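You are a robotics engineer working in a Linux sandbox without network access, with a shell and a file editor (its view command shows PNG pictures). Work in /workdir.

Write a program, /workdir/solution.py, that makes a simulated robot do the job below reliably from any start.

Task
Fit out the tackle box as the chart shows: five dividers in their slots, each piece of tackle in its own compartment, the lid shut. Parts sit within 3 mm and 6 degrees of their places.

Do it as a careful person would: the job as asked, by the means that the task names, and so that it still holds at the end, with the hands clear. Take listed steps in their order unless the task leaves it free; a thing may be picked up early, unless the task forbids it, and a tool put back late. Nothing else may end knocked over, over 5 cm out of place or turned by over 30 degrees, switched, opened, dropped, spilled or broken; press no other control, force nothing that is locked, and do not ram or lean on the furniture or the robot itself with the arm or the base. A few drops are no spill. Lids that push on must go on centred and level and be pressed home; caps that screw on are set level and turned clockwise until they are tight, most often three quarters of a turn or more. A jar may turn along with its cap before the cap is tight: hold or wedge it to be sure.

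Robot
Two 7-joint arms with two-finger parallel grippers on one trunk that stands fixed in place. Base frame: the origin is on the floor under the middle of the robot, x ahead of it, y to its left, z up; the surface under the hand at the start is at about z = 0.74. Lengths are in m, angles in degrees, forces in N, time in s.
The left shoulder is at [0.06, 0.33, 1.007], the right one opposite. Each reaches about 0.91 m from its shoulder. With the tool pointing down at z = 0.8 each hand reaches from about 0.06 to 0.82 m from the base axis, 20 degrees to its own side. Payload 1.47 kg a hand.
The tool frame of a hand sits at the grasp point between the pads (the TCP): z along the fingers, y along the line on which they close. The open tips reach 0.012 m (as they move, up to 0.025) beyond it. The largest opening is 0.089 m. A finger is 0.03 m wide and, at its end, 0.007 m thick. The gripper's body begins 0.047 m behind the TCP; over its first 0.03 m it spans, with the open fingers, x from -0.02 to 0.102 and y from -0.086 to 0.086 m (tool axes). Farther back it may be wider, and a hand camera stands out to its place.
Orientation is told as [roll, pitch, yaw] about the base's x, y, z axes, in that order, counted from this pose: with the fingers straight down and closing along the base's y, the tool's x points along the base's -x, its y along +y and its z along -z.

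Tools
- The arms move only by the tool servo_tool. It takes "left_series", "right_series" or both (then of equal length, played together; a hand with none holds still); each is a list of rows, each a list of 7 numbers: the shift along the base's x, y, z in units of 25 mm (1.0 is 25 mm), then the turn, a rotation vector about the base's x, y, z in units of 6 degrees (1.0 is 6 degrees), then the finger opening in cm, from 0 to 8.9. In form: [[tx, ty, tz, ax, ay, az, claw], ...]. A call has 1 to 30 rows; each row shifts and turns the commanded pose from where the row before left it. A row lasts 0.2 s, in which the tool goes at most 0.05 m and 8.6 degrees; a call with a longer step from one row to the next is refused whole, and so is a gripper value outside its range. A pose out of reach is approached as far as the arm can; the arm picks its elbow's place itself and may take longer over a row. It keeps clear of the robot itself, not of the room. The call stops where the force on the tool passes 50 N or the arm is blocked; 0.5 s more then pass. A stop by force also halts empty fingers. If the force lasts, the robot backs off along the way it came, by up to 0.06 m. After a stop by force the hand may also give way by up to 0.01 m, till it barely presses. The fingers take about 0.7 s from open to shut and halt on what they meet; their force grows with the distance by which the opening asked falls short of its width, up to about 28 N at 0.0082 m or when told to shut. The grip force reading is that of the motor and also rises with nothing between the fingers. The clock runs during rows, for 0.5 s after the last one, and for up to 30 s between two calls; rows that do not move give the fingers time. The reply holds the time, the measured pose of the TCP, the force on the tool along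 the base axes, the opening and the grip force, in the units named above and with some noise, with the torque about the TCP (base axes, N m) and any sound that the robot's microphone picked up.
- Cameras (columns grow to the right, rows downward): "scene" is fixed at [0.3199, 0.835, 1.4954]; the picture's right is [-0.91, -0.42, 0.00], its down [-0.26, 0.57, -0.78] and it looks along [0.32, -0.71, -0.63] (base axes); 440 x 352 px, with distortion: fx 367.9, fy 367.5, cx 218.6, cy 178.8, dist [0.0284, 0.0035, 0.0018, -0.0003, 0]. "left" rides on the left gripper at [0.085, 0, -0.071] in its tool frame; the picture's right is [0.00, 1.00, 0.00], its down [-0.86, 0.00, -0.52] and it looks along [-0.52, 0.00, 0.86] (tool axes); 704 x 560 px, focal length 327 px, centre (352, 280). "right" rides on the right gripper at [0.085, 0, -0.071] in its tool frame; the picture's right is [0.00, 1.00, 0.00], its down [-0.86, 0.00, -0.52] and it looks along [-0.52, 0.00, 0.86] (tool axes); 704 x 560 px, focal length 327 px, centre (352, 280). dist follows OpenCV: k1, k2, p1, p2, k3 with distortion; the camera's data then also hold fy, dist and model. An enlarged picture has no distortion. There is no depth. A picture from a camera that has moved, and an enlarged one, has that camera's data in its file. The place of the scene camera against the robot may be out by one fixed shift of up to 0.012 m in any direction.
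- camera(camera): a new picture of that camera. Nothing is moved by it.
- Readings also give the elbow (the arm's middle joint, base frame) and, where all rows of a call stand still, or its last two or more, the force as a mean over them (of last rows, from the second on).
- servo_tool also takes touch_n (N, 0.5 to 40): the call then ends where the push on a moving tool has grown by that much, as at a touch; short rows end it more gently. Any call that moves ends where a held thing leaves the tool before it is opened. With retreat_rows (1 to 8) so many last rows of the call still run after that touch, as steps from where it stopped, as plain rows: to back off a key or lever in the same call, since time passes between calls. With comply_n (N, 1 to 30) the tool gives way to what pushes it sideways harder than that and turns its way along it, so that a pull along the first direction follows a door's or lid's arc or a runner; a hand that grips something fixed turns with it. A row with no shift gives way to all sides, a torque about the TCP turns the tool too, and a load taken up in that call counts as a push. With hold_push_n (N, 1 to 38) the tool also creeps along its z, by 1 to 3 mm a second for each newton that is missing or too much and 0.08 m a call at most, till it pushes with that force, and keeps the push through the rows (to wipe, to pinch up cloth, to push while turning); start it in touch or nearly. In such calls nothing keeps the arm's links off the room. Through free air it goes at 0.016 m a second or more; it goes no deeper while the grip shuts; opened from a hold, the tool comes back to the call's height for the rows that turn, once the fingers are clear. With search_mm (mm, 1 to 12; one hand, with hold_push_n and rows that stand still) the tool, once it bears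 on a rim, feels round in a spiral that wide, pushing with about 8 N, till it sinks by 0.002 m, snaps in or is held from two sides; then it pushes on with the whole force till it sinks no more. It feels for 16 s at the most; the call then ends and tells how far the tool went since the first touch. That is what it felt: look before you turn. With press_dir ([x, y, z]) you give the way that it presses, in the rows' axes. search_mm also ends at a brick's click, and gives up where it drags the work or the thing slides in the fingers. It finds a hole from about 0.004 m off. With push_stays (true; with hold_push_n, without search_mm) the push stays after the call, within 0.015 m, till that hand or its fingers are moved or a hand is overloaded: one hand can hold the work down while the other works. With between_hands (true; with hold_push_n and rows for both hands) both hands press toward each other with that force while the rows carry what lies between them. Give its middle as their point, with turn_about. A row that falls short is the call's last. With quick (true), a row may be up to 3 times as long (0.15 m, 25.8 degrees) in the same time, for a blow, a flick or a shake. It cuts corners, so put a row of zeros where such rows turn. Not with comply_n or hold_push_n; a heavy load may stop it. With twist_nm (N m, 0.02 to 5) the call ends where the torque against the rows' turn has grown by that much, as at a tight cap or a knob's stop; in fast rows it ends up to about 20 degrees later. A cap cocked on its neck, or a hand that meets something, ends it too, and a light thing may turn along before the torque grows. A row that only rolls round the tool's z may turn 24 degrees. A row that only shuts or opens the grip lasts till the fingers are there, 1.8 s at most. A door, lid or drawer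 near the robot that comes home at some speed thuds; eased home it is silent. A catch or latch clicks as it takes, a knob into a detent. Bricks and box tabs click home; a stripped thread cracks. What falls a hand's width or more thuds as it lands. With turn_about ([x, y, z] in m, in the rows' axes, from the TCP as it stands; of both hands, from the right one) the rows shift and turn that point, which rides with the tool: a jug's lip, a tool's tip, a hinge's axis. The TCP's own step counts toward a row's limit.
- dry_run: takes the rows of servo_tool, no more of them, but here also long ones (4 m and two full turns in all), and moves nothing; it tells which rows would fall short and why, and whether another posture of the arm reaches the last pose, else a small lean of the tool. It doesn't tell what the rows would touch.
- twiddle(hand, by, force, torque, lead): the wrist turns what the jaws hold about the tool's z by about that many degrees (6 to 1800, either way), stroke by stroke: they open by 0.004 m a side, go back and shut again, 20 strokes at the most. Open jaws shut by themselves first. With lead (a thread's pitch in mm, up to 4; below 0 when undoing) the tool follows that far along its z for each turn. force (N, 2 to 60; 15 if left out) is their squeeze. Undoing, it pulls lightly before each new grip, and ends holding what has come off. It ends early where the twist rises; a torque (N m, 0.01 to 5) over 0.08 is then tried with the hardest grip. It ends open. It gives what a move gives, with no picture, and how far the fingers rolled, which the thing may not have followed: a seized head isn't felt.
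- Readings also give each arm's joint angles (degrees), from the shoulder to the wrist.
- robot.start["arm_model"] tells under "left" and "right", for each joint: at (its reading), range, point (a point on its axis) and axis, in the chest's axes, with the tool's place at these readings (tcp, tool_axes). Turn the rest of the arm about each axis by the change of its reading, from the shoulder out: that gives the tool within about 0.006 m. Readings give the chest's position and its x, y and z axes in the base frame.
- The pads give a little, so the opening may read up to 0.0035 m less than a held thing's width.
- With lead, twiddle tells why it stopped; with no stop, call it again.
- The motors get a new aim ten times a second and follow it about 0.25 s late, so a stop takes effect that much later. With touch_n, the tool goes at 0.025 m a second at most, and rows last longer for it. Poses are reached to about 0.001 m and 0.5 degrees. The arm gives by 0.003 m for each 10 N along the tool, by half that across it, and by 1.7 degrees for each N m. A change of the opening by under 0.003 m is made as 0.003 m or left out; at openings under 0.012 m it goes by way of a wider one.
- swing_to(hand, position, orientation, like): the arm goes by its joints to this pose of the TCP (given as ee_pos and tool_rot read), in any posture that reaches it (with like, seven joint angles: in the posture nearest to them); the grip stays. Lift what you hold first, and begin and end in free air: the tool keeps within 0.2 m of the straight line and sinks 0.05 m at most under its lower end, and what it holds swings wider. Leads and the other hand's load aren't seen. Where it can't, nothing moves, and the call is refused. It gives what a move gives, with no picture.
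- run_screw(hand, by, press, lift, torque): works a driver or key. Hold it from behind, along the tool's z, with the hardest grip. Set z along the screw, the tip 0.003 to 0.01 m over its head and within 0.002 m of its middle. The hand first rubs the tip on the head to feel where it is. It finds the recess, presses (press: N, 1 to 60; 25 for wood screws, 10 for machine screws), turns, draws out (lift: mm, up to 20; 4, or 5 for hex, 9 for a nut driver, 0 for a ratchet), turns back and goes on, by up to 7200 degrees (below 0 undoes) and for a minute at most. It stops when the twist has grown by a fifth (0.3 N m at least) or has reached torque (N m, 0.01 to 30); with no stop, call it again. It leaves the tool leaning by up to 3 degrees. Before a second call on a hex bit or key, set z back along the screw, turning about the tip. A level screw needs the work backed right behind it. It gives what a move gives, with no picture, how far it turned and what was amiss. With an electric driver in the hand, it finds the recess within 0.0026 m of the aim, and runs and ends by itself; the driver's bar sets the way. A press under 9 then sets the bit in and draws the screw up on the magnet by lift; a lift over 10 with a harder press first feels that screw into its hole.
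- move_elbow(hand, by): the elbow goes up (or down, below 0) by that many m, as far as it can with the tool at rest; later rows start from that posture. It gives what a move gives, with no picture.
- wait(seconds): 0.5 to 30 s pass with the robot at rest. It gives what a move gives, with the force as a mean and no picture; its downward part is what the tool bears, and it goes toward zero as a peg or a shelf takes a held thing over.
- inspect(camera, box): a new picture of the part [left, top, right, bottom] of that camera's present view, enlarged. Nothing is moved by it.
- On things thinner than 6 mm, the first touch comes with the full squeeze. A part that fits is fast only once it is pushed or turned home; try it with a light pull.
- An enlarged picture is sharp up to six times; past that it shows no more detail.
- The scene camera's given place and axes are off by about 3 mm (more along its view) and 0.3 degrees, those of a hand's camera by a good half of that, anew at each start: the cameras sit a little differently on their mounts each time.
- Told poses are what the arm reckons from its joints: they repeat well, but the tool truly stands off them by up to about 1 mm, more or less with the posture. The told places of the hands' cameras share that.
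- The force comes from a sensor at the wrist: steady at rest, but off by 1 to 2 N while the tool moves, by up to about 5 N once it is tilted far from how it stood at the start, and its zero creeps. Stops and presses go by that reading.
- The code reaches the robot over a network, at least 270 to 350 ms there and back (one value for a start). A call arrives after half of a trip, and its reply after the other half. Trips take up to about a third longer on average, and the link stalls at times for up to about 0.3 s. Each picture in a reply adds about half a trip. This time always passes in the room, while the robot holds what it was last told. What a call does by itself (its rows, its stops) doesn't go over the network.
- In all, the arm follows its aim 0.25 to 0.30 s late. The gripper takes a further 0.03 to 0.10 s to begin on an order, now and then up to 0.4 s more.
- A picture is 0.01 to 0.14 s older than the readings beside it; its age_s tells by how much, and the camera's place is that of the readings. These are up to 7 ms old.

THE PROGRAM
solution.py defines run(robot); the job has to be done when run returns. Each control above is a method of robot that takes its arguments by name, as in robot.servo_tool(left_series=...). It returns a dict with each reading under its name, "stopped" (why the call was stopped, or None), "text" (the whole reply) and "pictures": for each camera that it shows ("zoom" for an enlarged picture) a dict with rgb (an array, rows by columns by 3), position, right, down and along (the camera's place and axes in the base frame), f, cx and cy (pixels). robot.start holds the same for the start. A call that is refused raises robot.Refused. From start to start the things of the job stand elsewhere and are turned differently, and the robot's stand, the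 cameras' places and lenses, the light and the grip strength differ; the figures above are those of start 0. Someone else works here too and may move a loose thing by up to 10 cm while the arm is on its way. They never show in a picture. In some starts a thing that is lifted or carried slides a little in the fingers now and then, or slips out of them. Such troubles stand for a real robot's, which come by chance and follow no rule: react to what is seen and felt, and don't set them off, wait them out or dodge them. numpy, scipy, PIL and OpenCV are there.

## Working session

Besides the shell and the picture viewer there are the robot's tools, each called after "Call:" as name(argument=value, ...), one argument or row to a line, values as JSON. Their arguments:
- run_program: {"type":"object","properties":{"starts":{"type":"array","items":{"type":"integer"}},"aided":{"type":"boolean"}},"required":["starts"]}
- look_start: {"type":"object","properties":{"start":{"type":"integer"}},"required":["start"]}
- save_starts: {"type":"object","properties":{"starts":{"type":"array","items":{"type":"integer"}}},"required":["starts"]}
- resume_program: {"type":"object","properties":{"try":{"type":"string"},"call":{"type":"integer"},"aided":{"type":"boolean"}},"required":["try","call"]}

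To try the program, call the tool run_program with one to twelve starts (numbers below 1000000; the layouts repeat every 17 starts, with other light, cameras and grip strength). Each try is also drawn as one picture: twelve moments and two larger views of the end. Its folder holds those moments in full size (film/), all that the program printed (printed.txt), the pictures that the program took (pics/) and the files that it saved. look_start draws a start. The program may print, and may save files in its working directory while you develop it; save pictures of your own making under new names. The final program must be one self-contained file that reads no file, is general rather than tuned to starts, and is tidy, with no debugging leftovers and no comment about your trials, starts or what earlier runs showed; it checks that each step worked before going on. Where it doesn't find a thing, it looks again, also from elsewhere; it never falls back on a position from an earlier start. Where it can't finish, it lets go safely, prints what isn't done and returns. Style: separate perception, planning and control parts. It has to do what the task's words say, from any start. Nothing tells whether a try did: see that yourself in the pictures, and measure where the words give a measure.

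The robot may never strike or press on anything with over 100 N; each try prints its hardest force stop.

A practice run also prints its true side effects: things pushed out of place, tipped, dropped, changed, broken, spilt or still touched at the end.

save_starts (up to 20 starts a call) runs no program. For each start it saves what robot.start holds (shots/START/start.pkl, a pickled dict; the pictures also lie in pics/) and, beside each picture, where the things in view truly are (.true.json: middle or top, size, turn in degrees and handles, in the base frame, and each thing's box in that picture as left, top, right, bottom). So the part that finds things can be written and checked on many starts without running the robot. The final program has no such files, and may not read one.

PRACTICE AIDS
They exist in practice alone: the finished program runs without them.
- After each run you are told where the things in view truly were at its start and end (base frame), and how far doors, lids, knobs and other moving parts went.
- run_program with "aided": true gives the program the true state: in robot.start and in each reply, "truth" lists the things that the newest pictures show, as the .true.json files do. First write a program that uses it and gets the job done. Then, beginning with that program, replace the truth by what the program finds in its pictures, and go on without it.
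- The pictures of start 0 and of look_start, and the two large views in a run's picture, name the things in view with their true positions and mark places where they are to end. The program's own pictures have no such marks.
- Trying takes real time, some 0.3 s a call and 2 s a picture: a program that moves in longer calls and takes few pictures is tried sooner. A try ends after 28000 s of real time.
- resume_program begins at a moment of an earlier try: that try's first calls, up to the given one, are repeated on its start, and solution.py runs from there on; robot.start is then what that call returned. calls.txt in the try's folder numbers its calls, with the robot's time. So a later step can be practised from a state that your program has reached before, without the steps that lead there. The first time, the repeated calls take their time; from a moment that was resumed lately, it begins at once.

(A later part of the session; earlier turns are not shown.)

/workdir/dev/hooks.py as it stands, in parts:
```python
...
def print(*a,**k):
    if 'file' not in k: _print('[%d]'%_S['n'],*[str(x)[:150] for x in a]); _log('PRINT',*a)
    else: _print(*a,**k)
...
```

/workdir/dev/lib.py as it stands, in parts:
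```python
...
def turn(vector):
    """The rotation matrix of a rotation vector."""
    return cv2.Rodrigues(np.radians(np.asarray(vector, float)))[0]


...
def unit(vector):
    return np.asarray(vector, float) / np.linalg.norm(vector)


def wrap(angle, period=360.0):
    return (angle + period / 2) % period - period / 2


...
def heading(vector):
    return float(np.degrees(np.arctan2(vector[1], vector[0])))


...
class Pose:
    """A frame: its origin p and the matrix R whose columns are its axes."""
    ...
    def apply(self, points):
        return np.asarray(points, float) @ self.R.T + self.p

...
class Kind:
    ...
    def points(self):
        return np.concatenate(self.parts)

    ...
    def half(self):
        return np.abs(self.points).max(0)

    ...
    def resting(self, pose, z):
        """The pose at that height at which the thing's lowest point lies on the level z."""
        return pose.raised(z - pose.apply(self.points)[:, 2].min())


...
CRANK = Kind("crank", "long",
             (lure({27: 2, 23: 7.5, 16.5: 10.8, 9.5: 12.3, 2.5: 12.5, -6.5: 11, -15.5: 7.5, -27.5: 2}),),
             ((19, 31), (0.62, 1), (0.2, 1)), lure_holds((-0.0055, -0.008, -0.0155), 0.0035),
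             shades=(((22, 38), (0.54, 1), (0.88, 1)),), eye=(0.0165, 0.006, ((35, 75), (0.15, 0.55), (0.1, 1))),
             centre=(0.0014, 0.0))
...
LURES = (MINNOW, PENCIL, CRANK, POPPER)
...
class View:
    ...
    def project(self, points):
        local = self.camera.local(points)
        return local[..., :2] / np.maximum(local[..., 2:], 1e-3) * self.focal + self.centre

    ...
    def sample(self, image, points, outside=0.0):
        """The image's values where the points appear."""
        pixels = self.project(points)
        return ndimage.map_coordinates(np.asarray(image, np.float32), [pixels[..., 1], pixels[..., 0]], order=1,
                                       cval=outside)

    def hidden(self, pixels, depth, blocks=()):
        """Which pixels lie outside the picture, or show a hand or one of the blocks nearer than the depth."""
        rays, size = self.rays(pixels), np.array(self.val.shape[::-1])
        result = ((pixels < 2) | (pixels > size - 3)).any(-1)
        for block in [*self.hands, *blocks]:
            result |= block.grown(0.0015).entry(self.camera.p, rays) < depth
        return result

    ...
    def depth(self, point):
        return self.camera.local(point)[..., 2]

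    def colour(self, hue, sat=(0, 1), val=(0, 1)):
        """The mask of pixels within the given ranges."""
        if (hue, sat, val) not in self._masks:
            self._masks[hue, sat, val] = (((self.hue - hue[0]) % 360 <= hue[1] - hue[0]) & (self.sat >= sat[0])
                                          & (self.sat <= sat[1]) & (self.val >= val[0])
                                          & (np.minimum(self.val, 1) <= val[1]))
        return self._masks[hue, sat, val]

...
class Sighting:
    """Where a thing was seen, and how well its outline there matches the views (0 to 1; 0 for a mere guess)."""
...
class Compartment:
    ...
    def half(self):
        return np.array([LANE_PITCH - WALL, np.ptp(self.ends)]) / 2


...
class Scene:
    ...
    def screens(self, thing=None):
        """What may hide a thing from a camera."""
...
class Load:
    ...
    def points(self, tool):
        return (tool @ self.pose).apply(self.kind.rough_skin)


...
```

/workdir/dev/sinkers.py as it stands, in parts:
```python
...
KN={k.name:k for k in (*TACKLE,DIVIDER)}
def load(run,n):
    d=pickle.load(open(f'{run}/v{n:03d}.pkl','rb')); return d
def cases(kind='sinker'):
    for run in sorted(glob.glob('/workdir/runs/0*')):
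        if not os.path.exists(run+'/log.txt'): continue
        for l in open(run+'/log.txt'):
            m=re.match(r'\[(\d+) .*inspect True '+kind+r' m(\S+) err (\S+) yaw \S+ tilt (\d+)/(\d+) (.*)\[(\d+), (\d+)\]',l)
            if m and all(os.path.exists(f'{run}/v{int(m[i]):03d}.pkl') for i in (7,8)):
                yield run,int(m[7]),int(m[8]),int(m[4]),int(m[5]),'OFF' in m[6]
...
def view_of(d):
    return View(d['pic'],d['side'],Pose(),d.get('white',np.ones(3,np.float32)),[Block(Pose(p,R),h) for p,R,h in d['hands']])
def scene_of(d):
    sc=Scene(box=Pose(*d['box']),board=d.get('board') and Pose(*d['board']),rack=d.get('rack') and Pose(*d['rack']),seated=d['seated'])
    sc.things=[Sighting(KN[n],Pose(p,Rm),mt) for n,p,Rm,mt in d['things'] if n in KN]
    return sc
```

View /tmp/v2.png

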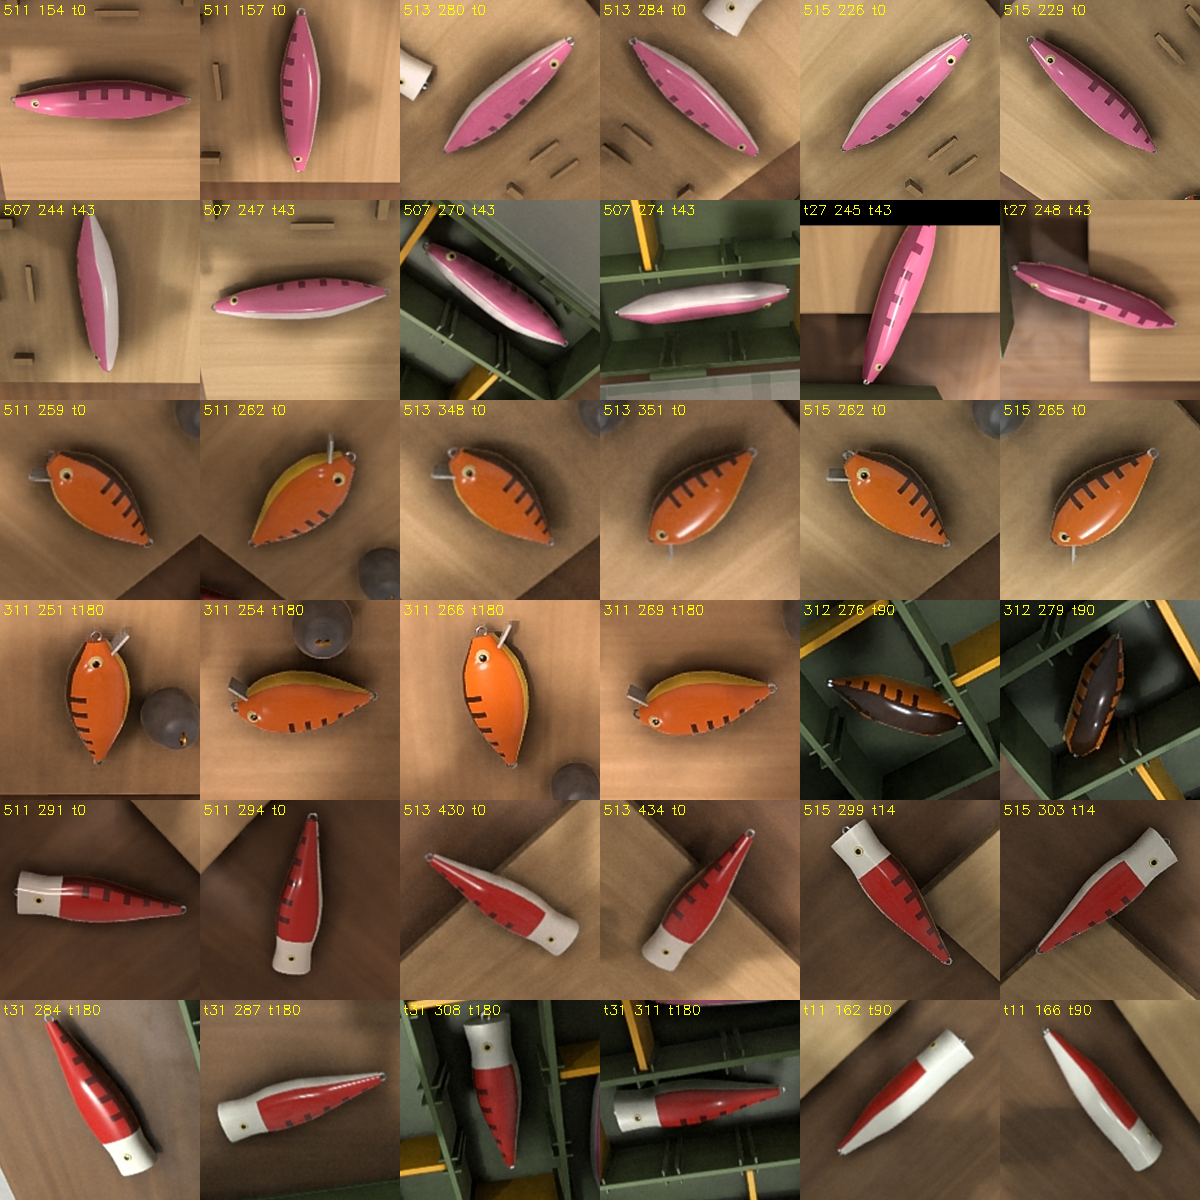

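```bash
cd /workdir && cat src/c_view.py && sed -n 186,232p src/e_things.py && cat > dev/rolls.py <<'EOF'
import sys; sys.path.insert(0,'/workdir/dev')
from sinkers import *
def gather():
    out=[]
    for kind in LURES:
        for run,a,b,est,tilt,inbox in cases(kind.name):
            later=sorted(int(f[-7:-4]) for f in glob.glob(run+'/v*.pkl') if int(f[-7:-4])>b+(1 if inbox else 0))
            if not later: continue
            d=load(run,later[0]); th=[t for t in d['things'] if t[0]==kind.name]
            da,db=load(run,a),load(run,b)
            tr=[t for t in db['truth'] or [] if kind.name in t['name']]
            if not th or not tr or 'white' not in da or np.linalg.norm(th[0][1]-tr[0]['centre'])>0.007: continue
            if abs(wrap(heading(th[0][2][:,0])-tr[0]['yaw']-180))>15: continue
            out.append((run,a,b,kind.name,tilt,inbox,th[0][1],th[0][2]))
    return out
if __name__=='__main__':
    C=gather(); pickle.dump(C,open('/workdir/dev/rolls.pkl','wb'))
    from collections import Counter
    print(sorted(Counter((c[3],c[5],c[4] if c[4]>25 else 0) for c in C).items()))
EOF
python3 dev/rolls.py
```

```text
# ======================================================================================================================
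# Perception
# ======================================================================================================================

TINTS = 80


def white_point(picture):
    """A camera's colour cast, from the grey floor that shows beside the warmer wood in a picture's upper half."""
    rgb = np.asarray(picture["rgb"], np.float32) / 255
    rgb = cv2.GaussianBlur(rgb[:len(rgb) // 2], (0, 0), 1.5).reshape(-1, 3)
    rgb = rgb[(rgb.min(1) > 0.08) & (rgb.max(1) < 0.95)]
    if len(rgb) < 500:
        return np.ones(3, np.float32)
    coolness = np.log(rgb[:, 2] / rgb[:, 0])
    white = np.median(rgb[coolness > np.percentile(coolness, 90) - 0.15], 0)
    return white / white.mean()


class View:
    """A hand camera's picture with the camera's pose, corrected for its colour cast and the error of its mount.

    It may come with an enlarged view of the thing that it was taken of.
    """

    def __init__(self, picture, side, mount_error, white, hands):
        axes = np.column_stack([picture["right"], picture["down"], picture["along"]])
        self.told = Pose(np.array(picture["position"], float), Rotation.from_matrix(axes).as_matrix())
        self.camera = self.told @ mount_error
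        self.focal = float(picture["f"])
        self.centre = np.array([picture["cx"], picture["cy"]], float) - 0.5
        self.rgb = np.minimum(np.asarray(picture["rgb"], np.float32) / 255 / white, 1 / white.max())
        self.hue, self.sat, self.val = cv2.split(cv2.cvtColor(cv2.GaussianBlur(self.rgb, (0, 0), 0.8),
                                                              cv2.COLOR_RGB2HSV))
        self.side, self.hands, self.enlarged, self._masks = side, list(hands), None, {}

    @cached_property
    def tint(self):
        """Each pixel's colour, apart from its brightness, as two indices below TINTS."""
        level = np.log(cv2.GaussianBlur(self.rgb, (0, 0), 0.8) + 0.04)
        return np.clip((level[..., [0, 2]] - level[..., [1]]) / 0.03 + TINTS / 2, 0, TINTS - 1).astype(np.uint8)

    def project(self, points):
        local = self.camera.local(points)
        return local[..., :2] / np.maximum(local[..., 2:], 1e-3) * self.focal + self.centre

    def rays(self, pixels):
        flat = (np.asarray(pixels, float) - self.centre) / self.focal
        return np.concatenate([flat, np.ones_like(flat[..., :1])], -1) @ self.camera.R.T

    def on_level(self, pixels, z):
        rays = self.rays(pixels)
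        return self.camera.p + rays * (z - self.camera.p[2]) / np.minimum(rays[..., 2:], -1e-3)

    def sample(self, image, points, outside=0.0):
        """The image's values where the points appear."""
        pixels = self.project(points)
        return ndimage.map_coordinates(np.asarray(image, np.float32), [pixels[..., 1], pixels[..., 0]], order=1,
                                       cval=outside)

    def hidden(self, pixels, depth, blocks=()):
        """Which pixels lie outside the picture, or show a hand or one of the blocks nearer than the depth."""
        rays, size = self.rays(pixels), np.array(self.val.shape[::-1])
        result = ((pixels < 2) | (pixels > size - 3)).any(-1)
        for block in [*self.hands, *blocks]:
            result |= block.grown(0.0015).entry(self.camera.p, rays) < depth
        return result

    def pixel(self, point):
        return np.clip(np.round(self.project(point)), 0, np.array(self.val.shape[::-1]) - 1).astype(int)

    def faces(self, point, radius):
        """Whether a ball round the point comes into the picture."""
        depth, outside = self.depth(point), np.linalg.norm(self.project(point) - self.pixel(point))
        return depth > 0.04 and outside < 1 + radius * self.focal / depth

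    def depth(self, point):
        return self.camera.local(point)[..., 2]

    def colour(self, hue, sat=(0, 1), val=(0, 1)):
        """The mask of pixels within the given ranges."""
        if (hue, sat, val) not in self._masks:
            self._masks[hue, sat, val] = (((self.hue - hue[0]) % 360 <= hue[1] - hue[0]) & (self.sat >= sat[0])
                                          & (self.sat <= sat[1]) & (self.val >= val[0])
                                          & (np.minimum(self.val, 1) <= val[1]))
        return self._masks[hue, sat, val]

    def own_colour(self, kind):
        return reduce(np.logical_or, (self.colour(*shade) for shade in kind.shades), self.colour(*kind.colour))

    return min(votes[1], default=0.0) - min(votes[-1], default=0.0)


def eye_votes(views, kind, pose):
    """How much more the end of a lure toward its x looks like the one with the eye than the other does."""
    votes, (place, across, colour) = 0.0, kind.eye
    for view, end in product(views, (-1, 1)):
        spots = grid(end * place + np.linspace(-0.006, 0.006, 13), np.linspace(-across, across, 11), [0.0])
        spots = pose.apply(spots) + 0.005 * unit(view.camera.p - pose.p)
        ring = view.colour(*colour) & (view.val > 0.85 * np.median(view.sample(view.val, spots)))
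        votes += end * view.sample(ring, spots).mean()
    return votes


def right_way_round(views, thing):
    """The sighting, turned end for end if its marks call for that where its outline doesn't tell."""
    if thing.kind is TUB and label_votes(views, thing.pose) < 0:
        return replace(thing, pose=thing.pose @ Pose(R=turn([180, 0, 0])))
    if thing.kind.eye and eye_votes(views, thing.kind, thing.pose) < -0.02:
        return replace(thing, pose=thing.pose @ Pose(R=spin(180)))
    return thing


def search_thing(views, kind, blocks=()):
    """The sightings, best first, that fit the patches of the kind's colour in the views."""
    sightings = []
    for view in views[::-1]:
        for middle, yaw in colour_patches(view, kind, blocks):
            if any(sighting.match > 0.75 and drawn(view, kind, sighting.pose)[tuple(view.pixel(middle)[::-1])]
                   for sighting in sightings):
                continue
            guesses = postures(kind, middle, yaw)[:1 if kind.form == "round" else None]
            rough = [fit_thing([view], kind, guess, slack_of(kind, [view]), blocks, (0.012,)) for guess in guesses]
            fits = [fit_thing(views, kind, one.pose, slack_of(kind, views), blocks, (0.02, 0.008, 0.004))
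                    for one in rough if one.match > 0.35]
            if fits and kind.form == "round" and fits[0].match > 0.5:
                tilted = [fit_thing(views, kind, guess, slack_of(kind, views), blocks, (0.006, 0.004))
                          for guess in postures(kind, fits[0].pose.p, yaw)[1:]]
                fits += [replace(one, match=one.match - 0.01) for one in tilted]
            sightings += [one for one in fits if kind is not FLOAT or one.pose.local(middle)[0] < kind.mark / 3]
    return sorted((right_way_round(views, sighting) for sighting in sightings), key=lambda sighting: -sighting.match)


def sight_again(views, thing, others, blocks):
    """The best sighting in the views of a thing that is expected at a pose among other things, or None.

    A thing that was just set down most likely lies as it was left.
[(('crank', False, 0), 101), (('crank', False, 90), 1), (('crank', False, 180), 2), (('crank', True, 0), 120), (('crank', True, 90), 3), (('crank', True, 180), 1), (('minnow', False, 0), 110), (('minnow', False, 134), 5), (('minnow', True, 0), 125), (('minnow', True, 90), 29), (('minnow', True, 134), 5), (('pencil', False, 0), 94), (('pencil', False, 43), 2), (('pencil', True, 0), 158), (('pencil', True, 43), 4), (('popper', False, 0), 128), (('popper', False, 41), 3), (('popper', False, 90), 6), (('popper', False, 180), 2), (('popper', True, 0), 101), (('popper', True, 180), 2)]
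```

```bash
cd /workdir && cat > dev/t_girth.py <<'EOF'
import sys; sys.path.insert(0,'/workdir/dev')
from sinkers import *
C=pickle.load(open('/workdir/dev/rolls.pkl','rb'))
phis=np.arange(-130,131,10)
for kind in LURES:
    P=[];
    for run,a,b,name,tilt,inbox,p,R in [c for c in C if c[3]==kind.name and c[4]<5 and not c[5]][-50:]:
        pose=Pose(p,R)
        for n in (a,b):
            v=view_of(load(run,n))
            xs=np.linspace(-0.4,0.3,8)*kind.half[0]
            prof=kind.points[::16]; w=np.interp(xs,prof[::-1,0],prof[::-1,1]); h=w*0.008/kind.half[1]
            s,c=np.sin(np.radians(phis))[:,None],np.cos(np.radians(phis))[:,None]
            pts=pose.apply(np.stack([xs+0*s,w*s,h*c],-1)); nor=np.stack([0*s[:,0],s[:,0],c[:,0]],-1)@R.T
            face=nor@unit(v.camera.p-p)
            hsv=np.stack([np.median(v.sample(im,pts),1) for im in (v.hue,v.sat,v.val)],1)
            hsv[:,2]/=np.median(hsv[np.abs(phis)<25,2]); hsv[face<0.3]=np.nan; P.append(hsv)
    P=np.array(P); print(kind.name)
    ok=(~np.isnan(P[:,:,0])).sum(0)>3
    print('phi',' '.join('%4d'%x for x in phis[ok]))
    for i,(nm,k) in enumerate((('hue',1),('sat',100),('val',100))):
        for q in (10,50,90)[1 if i==0 else 0:2 if i==0 else 3]: print(nm,' '.join('%4d'%x for x in k*np.nanpercentile(P[:,ok,i],q,0)))
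EOF
python3 dev/t_girth.py
```

```text
minnow
phi  -90  -80  -70  -60  -50  -40  -30  -20  -10    0   10   20   30   40   50   60   70   80   90
hue   47   54   70   94  105  109  110  111  111  111  111  111  110  108   99   66   44   42   40
sat   42   41   30   30   36   44   47   44   46   49   49   48   45   48   25   17   19   21   22
sat   54   47   40   39   44   48   51   54   56   56   56   55   55   52   41   23   23   24   25
sat   60   62   51   47   50   53   55   57   57   58   58   58   58   57   52   35   27   29   32
val   15   14   17   27   46   69   80   88   96   99   97   91   87   78   68   69   64   52   42
val   19   19   26   43   68   86   92   98  100  100  100   99   97   93   88   93   78   68   63
val   32   30   63   68   88   98  100  103  102  100  102  107  109  101  107  110   92   85   76
pencil
phi  -90  -80  -70  -60  -50  -40  -30  -20  -10    0   10   20   30   40   50   60   70   80   90
hue   18  238  346  344  341  338  336  335  335  335  334  334  334  335  337  341   25   23   26
sat   43   43   34   39   33   41   44   45   45   45   45   44   37   32   35   12    7    9   11
sat   45   49   52   51   44   44   45   46   47   47   47   47   46   46   41   19    9   11   14
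sat   50   57   57   54   47   46   46   48   48   48   48   48   48   48   45   24   15   13   18
val   35   35   38   43   63   83   87   92   96  100  100  101  100  100   96   97   91   83   77
val   39   41   43   49   77   86   92   95   98  100  101  103  104  104  100  103   98   90   85
val   47   50   54   65   85   95   97   98   99  100  103  105  113  114  104  108  104   95   91
crank
phi  -90  -80  -70  -60  -50  -40  -30  -20  -10    0   10   20   30   40   50   60   70   80   90
hue   26   23   20   20   20   21   22   23   23   23   23   23   23   25   31   46   45   42   40
sat   41   42   46   54   60   64   69   72   74   69   50   57   72   66   49   60   61   59   55
sat   46   47   55   61   64   69   76   79   80   80   80   80   80   76   65   75   68   61   57
sat   52   54   58   64   67   72   79   82   83   83   83   83   83   82   77   76   74   63   60
val   22   23   29   55   74   78   85   94   97  100  100  100   97   92   83   83   68   56   43
val   27   30   47   72   82   85   91   97   98  100  100  101  100   97   92   90   81   68   55
val   31   38   63   82   89   92   96   99  100  100  109  107  103  101   99   94   85   74   66
popper
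phi  -90  -80  -70  -60  -50  -40  -30  -20  -10    0   10   20   30   40   50   60   70   80   90  100
hue   19   15   11    6    3    2    2    1    1    2    2    1    2    2    4   23   36   35   34   33
sat   55   52   53   46   49   54   50   58   63   60   62   59   60   57   36    8    7    9   11   11
sat   64   66   67   61   61   63   64   68   71   71   71   70   69   67   51   16   11   13   15   15
sat   75   78   75   71   69   69   71   73   75   75   75   74   75   75   64   37   19   20   21   16
val   22   24   24   36   54   78   85   92   97  100   97   93   88   82   74   75   62   55   48   37
val   33   33   36   47   73   86   91   97   99  100  100  100   99   94   90   94   85   69   56   47
val   37   40   43   69   87   95  101  105  102  101  102  105  105  103  101  111  103   87   77   53
```

```bash
cd /workdir && cat > dev/t_rollest.py <<'EOF'
import sys; sys.path.insert(0,'/workdir/dev')
from sinkers import *
from multiprocessing import Pool
C=pickle.load(open('/workdir/dev/rolls.pkl','rb'))
WHITE=((0,360),(0,0.33),(0,1)); YELLOW=((36,60),(0.4,1),(0,1))
def girth_score(views,kind,pose,blocks):
    skin=kind.skin[np.abs(kind.skin[:,0])<0.4*kind.half[0]]
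    normals=skin*[0,1,1]/np.linalg.norm(skin[:,1:],axis=1,keepdims=True)
    points,outward,right=pose.apply(skin),normals@pose.R.T,[]
    for view in views:
        shown=(outward@unit(view.camera.p-pose.p)>0.3)&(outward[:,2]>0.1)&~view.hidden(view.project(points),view.depth(points)-0.002,blocks)
        if shown.sum()<5: continue
        light,side=view.sample(view.val,points[shown]),normals[shown,1]
        dark=light<0.5*np.percentile(light,80)
        pale=view.sample(view.colour(*(YELLOW if kind is CRANK else WHITE)),points[shown])>0.5
        right+=list(np.where(dark,-1,pale)==np.sign(side)*(np.abs(side)>0.87))
    return np.mean(right) if right else 0.0
ROLLS=(0,45,-45,90,-90,135,-135,180)
def one(c):
    run,a,b,name,tilt,inbox,p,R=c; kind=KN[name]; pose=Pose(p,R)
    da,db=load(run,a),load(run,b); views=[view_of(da),view_of(db)]; sc=scene_of(db); th=Sighting(kind,pose); bl=sc.screens(th)
    low=pose.apply(kind.points)[:,2].min()
    return [girth_score(views,kind,kind.resting(pose@Pose(R=turn([r,0,0])),low),bl) for r in ROLLS]
if __name__=='__main__':
    with Pool(os.cpu_count()) as P: S=np.array(P.map(one,C))
    pickle.dump(S,open('/tmp/S.pkl','wb'))
    for box in (False,True):
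        print('inbox',box)
        for kind in LURES:
            idx=[i for i,c in enumerate(C) if c[3]==kind.name and c[5]==box and c[4]<=25]
            m=S[idx,1:].max(1)-S[idx,0]; print(' ',kind.name,len(idx),'score0',np.percentile(S[idx,0],(0,5,50)).round(2),'margin',np.sort(m)[-5:].round(2),[(C[idx[j]][0][-12:],C[idx[j]][1]) for j in np.argsort(m)[-2:]])
        seen=set()
        for i,c in enumerate(C):
            if c[4]>25 and c[5]==box and (not box or (c[0],c[3]) not in seen):
                seen.add((c[0],c[3])); print('   ',c[0][-12:],c[1],c[3],c[4],'->',ROLLS[S[i].argmax()],S[i].round(2))
EOF
nproc; time python3 dev/t_rollest.py
```

```text
2
inbox False
  minnow 110 score0 [0.7  0.82 0.9 ] margin [-0.05 -0.05 -0.03 -0.03  0.03] [('054_start435', 148), ('050_start313', 163)]
  pencil 94 score0 [0.56 0.84 0.94] margin [-0.09 -0.08 -0.07 -0.05  0.08] [('075_start500', 186), ('s/019_start5', 338)]
  crank 101 score0 [0.81 0.83 0.91] margin [-0.06 -0.05 -0.05 -0.05 -0.05] [('081_start519', 308), ('079_start503', 288)]
  popper 128 score0 [0.75 0.89 0.94] margin [-0.09 -0.09 -0.08 -0.04 -0.02] [('038_start130', 306), ('/032_start26', 277)]
    /029_start17 145 minnow 134 -> 135 [0.39 0.16 0.38 0.41 0.22 0.84 0.14 0.48]
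    /031_start34 493 minnow 134 -> 135 [0.42 0.17 0.43 0.35 0.18 0.88 0.26 0.52]
    /032_start34 155 minnow 134 -> 135 [0.42 0.2  0.43 0.35 0.18 0.89 0.16 0.52]
    054_start425 237 minnow 134 -> 135 [0.4  0.14 0.4  0.4  0.22 0.86 0.15 0.48]
    079_start510 148 minnow 134 -> 135 [0.44 0.17 0.43 0.37 0.21 0.89 0.17 0.53]
    /033_start27 245 pencil 43 -> 0 [0.8  0.49 0.53 0.55 0.47 0.39 0.47 0.69]
    079_start507 244 pencil 43 -> 45 [0.69 0.98 0.3  0.47 0.31 0.29 0.61 0.6 ]
    /025_start13 369 crank 90 -> 90 [0.4  0.18 0.32 0.57 0.14 0.17 0.25 0.18]
    050_start311 251 crank 180 -> 180 [0.8  0.58 0.53 0.49 0.5  0.51 0.6  0.87]
    050_start311 266 crank 180 -> 180 [0.79 0.6  0.44 0.48 0.49 0.53 0.64 0.92]
    /033_start31 284 popper 180 -> 180 [0.68 0.52 0.45 0.45 0.44 0.51 0.6  0.91]
    /034_start11 162 popper 90 -> 90 [0.24 0.24 0.42 0.66 0.23 0.42 0.05 0.39]
    /034_start11 185 popper 90 -> 90 [0.33 0.27 0.41 0.63 0.31 0.4  0.08 0.44]
    /034_start28 61 popper 90 -> 90 [0.38 0.25 0.23 0.74 0.28 0.2  0.19 0.29]
    /034_start28 81 popper 90 -> 90 [0.39 0.24 0.29 0.74 0.28 0.23 0.15 0.39]
    /034_start28 101 popper 90 -> 90 [0.26 0.25 0.4  0.66 0.25 0.42 0.09 0.38]
    /034_start28 120 popper 90 -> 90 [0.38 0.25 0.29 0.73 0.27 0.22 0.13 0.37]
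    /035_start11 103 popper 41 -> 45 [0.67 0.91 0.38 0.31 0.25 0.31 0.5  0.52]
    /035_start11 117 popper 41 -> 45 [0.65 0.92 0.33 0.33 0.25 0.32 0.51 0.5 ]
    /035_start15 115 popper 41 -> 0 [0.78 0.49 0.55 0.52 0.46 0.59 0.52 0.71]
    /036_start49 441 popper 180 -> 180 [0.74 0.52 0.48 0.47 0.47 0.57 0.57 0.95]
inbox True
  minnow 125 score0 [0.68 0.74 0.8 ] margin [0.11 0.12 0.13 0.14 0.14] [('/036_start49', 245), ('/025_start15', 268)]
  pencil 158 score0 [0.67 0.7  0.8 ] margin [0.08 0.11 0.11 0.12 0.14] [('050_start319', 236), ('079_start508', 264)]
  crank 120 score0 [0.75 0.8  0.88] margin [0.12 0.12 0.13 0.13 0.17] [('079_start508', 364), ('050_start317', 265)]
  popper 101 score0 [0.74 0.81 0.86] margin [0.04 0.06 0.07 0.08 0.17] [('/029_start13', 351), ('/025_start15', 476)]
    /025_start13 279 minnow 90 -> 90 [0.1  0.18 0.28 0.6  0.12 0.29 0.18 0.28]
    /029_start17 173 minnow 134 -> 135 [0.46 0.32 0.41 0.13 0.08 0.73 0.6  0.55]
    /031_start34 521 minnow 134 -> 135 [0.63 0.43 0.55 0.39 0.21 0.79 0.43 0.76]
    /032_start34 182 minnow 134 -> 135 [0.56 0.22 0.5  0.39 0.21 0.71 0.31 0.56]
    054_start425 265 minnow 134 -> 135 [0.52 0.17 0.55 0.44 0.25 0.71 0.24 0.52]
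    079_start510 177 minnow 134 -> 135 [0.62 0.35 0.63 0.58 0.31 0.77 0.31 0.7 ]
    /033_start27 268 pencil 43 -> -45 [0.68 0.43 0.74 0.18 0.16 0.39 0.36 0.47]
    079_start507 270 pencil 43 -> 45 [0.49 0.74 0.37 0.3  0.12 0.17 0.37 0.44]
    /025_start13 772 crank 180 -> 0 [0.85 0.51 0.74 0.39 0.42 0.58 0.63 0.85]
    050_start312 276 crank 90 -> 0 [0.84 0.48 0.7  0.47 0.48 0.59 0.54 0.74]
    051_start312 19 crank 90 -> 0 [0.75 0.61 0.55 0.41 0.47 0.53 0.7  0.74]
    /033_start31 308 popper 180 -> 0 [0.86 0.63 0.49 0.42 0.43 0.44 0.81 0.74]
    /036_start49 465 popper 180 -> -135 [0.88 0.66 0.45 0.4  0.43 0.44 0.88 0.71]
real	0m47.683s
user	1m29.019s
sys	0m4.558s
```

```bash
cd /workdir && python3 - <<'EOF'
p='dev/t_rollest.py'
s=open(p).read()
s=s.replace("""light,side=view.sample(view.val,points[shown]),normals[shown,1]
        dark=light<0.5*np.percentile(light,80)""","""light,side=view.sample(view.val,points[shown])/(1-SH+SH*outward[shown,2]),normals[shown,1]
        dark=light<TH*np.percentile(light,75)""")
s=s.replace("ROLLS=(","SH,TH=float(sys.argv[1]),float(sys.argv[2]); C=[c for c in C if not c[5]]\nROLLS=(",1).replace("for box in (False,True):","for box in (False,):")
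s=s.replace("if c[4]>25 and c[5]==box and (not box or (c[0],c[3]) not in seen):","if c[4]>25 and c[5]==box and ((c[0],c[3]) not in seen):")
open(p,'w').write(s)
EOF
python3 dev/t_rollest.py 0.35 0.72; python3 dev/t_rollest.py 0.2 0.66
```

```text
inbox False
  minnow 110 score0 [0.63 0.75 0.87] margin [0.04 0.06 0.07 0.07 0.2 ] [('/025_start13', 207), ('/031_start23', 332)]
  pencil 94 score0 [0.54 0.8  0.89] margin [-0.08 -0.08 -0.07 -0.05  0.07] [('079_start510', 186), ('s/019_start5', 338)]
  crank 101 score0 [0.8  0.83 0.89] margin [-0.02 -0.02 -0.01 -0.    0.02] [('075_start494', 221), ('038_start129', 381)]
  popper 128 score0 [0.67 0.83 0.91] margin [-0.02 -0.01  0.09  0.1   0.1 ] [('/032_start26', 277), ('/033_start33', 574)]
    /029_start17 145 minnow 134 -> 135 [0.39 0.13 0.38 0.38 0.2  0.84 0.19 0.47]
    /031_start34 493 minnow 134 -> 135 [0.42 0.17 0.42 0.33 0.17 0.88 0.31 0.52]
    /032_start34 155 minnow 134 -> 135 [0.42 0.17 0.43 0.33 0.17 0.89 0.24 0.52]
    054_start425 237 minnow 134 -> 135 [0.4  0.14 0.4  0.37 0.19 0.86 0.21 0.48]
    079_start510 148 minnow 134 -> 135 [0.44 0.16 0.43 0.32 0.17 0.89 0.24 0.53]
    /033_start27 245 pencil 43 -> -45 [0.53 0.16 0.83 0.26 0.29 0.36 0.16 0.36]
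    079_start507 244 pencil 43 -> 45 [0.69 0.98 0.35 0.47 0.31 0.29 0.61 0.6 ]
    /025_start13 369 crank 90 -> 90 [0.32 0.12 0.39 0.46 0.11 0.17 0.22 0.08]
    050_start311 251 crank 180 -> 180 [0.81 0.58 0.54 0.46 0.48 0.49 0.65 0.84]
    /033_start31 284 popper 180 -> 180 [0.64 0.52 0.41 0.41 0.43 0.48 0.7  0.86]
    /034_start11 162 popper 90 -> 90 [0.12 0.22 0.47 0.56 0.32 0.38 0.2  0.31]
    /034_start28 61 popper 90 -> 90 [0.22 0.16 0.38 0.63 0.16 0.2  0.17 0.12]
    /035_start11 103 popper 41 -> 45 [0.63 0.79 0.45 0.21 0.24 0.27 0.37 0.46]
    /035_start15 115 popper 41 -> -45 [0.58 0.34 0.78 0.31 0.32 0.53 0.39 0.5 ]
    /036_start49 441 popper 180 -> 180 [0.71 0.51 0.46 0.42 0.45 0.54 0.66 0.93]
inbox False
  minnow 110 score0 [0.65 0.79 0.88] margin [-0.02 -0.01 -0.01  0.03  0.12] [('/031_start24', 145), ('050_start313', 163)]
  pencil 94 score0 [0.54 0.82 0.91] margin [-0.12 -0.11 -0.11 -0.11  0.07] [('050_start312', 160), ('s/019_start5', 338)]
  crank 101 score0 [0.82 0.84 0.9 ] margin [-0.06 -0.05 -0.05 -0.02 -0.01] [('075_start494', 221), ('038_start129', 381)]
  popper 128 score0 [0.72 0.85 0.92] margin [-0.08 -0.06 -0.05 -0.05  0.05] [('038_start134', 254), ('/032_start26', 277)]
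    /029_start17 145 minnow 134 -> 135 [0.4  0.14 0.38 0.41 0.21 0.84 0.17 0.46]
    /031_start34 493 minnow 134 -> 135 [0.43 0.17 0.43 0.33 0.17 0.88 0.29 0.52]
    /032_start34 155 minnow 134 -> 135 [0.43 0.17 0.43 0.33 0.17 0.89 0.22 0.52]
    054_start425 237 minnow 134 -> 135 [0.41 0.14 0.4  0.39 0.21 0.86 0.2  0.46]
    079_start510 148 minnow 134 -> 135 [0.45 0.17 0.43 0.33 0.17 0.89 0.22 0.52]
    /033_start27 245 pencil 43 -> -45 [0.55 0.19 0.84 0.26 0.26 0.38 0.19 0.39]
    079_start507 244 pencil 43 -> 45 [0.69 0.98 0.33 0.47 0.31 0.29 0.61 0.6 ]
    /025_start13 369 crank 90 -> 90 [0.35 0.13 0.38 0.49 0.08 0.17 0.22 0.12]
    050_start311 251 crank 180 -> 180 [0.82 0.58 0.54 0.46 0.49 0.49 0.64 0.84]
    /033_start31 284 popper 180 -> 180 [0.66 0.52 0.42 0.42 0.43 0.49 0.68 0.88]
    /034_start11 162 popper 90 -> 90 [0.15 0.2  0.42 0.6  0.28 0.35 0.17 0.33]
    /034_start28 61 popper 90 -> 90 [0.25 0.17 0.37 0.63 0.17 0.2  0.15 0.14]
    /035_start11 103 popper 41 -> 45 [0.66 0.89 0.43 0.3  0.23 0.31 0.48 0.51]
    /035_start15 115 popper 41 -> -45 [0.61 0.35 0.78 0.33 0.31 0.55 0.4  0.54]
    /036_start49 441 popper 180 -> 180 [0.72 0.51 0.46 0.44 0.46 0.55 0.65 0.94]
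```

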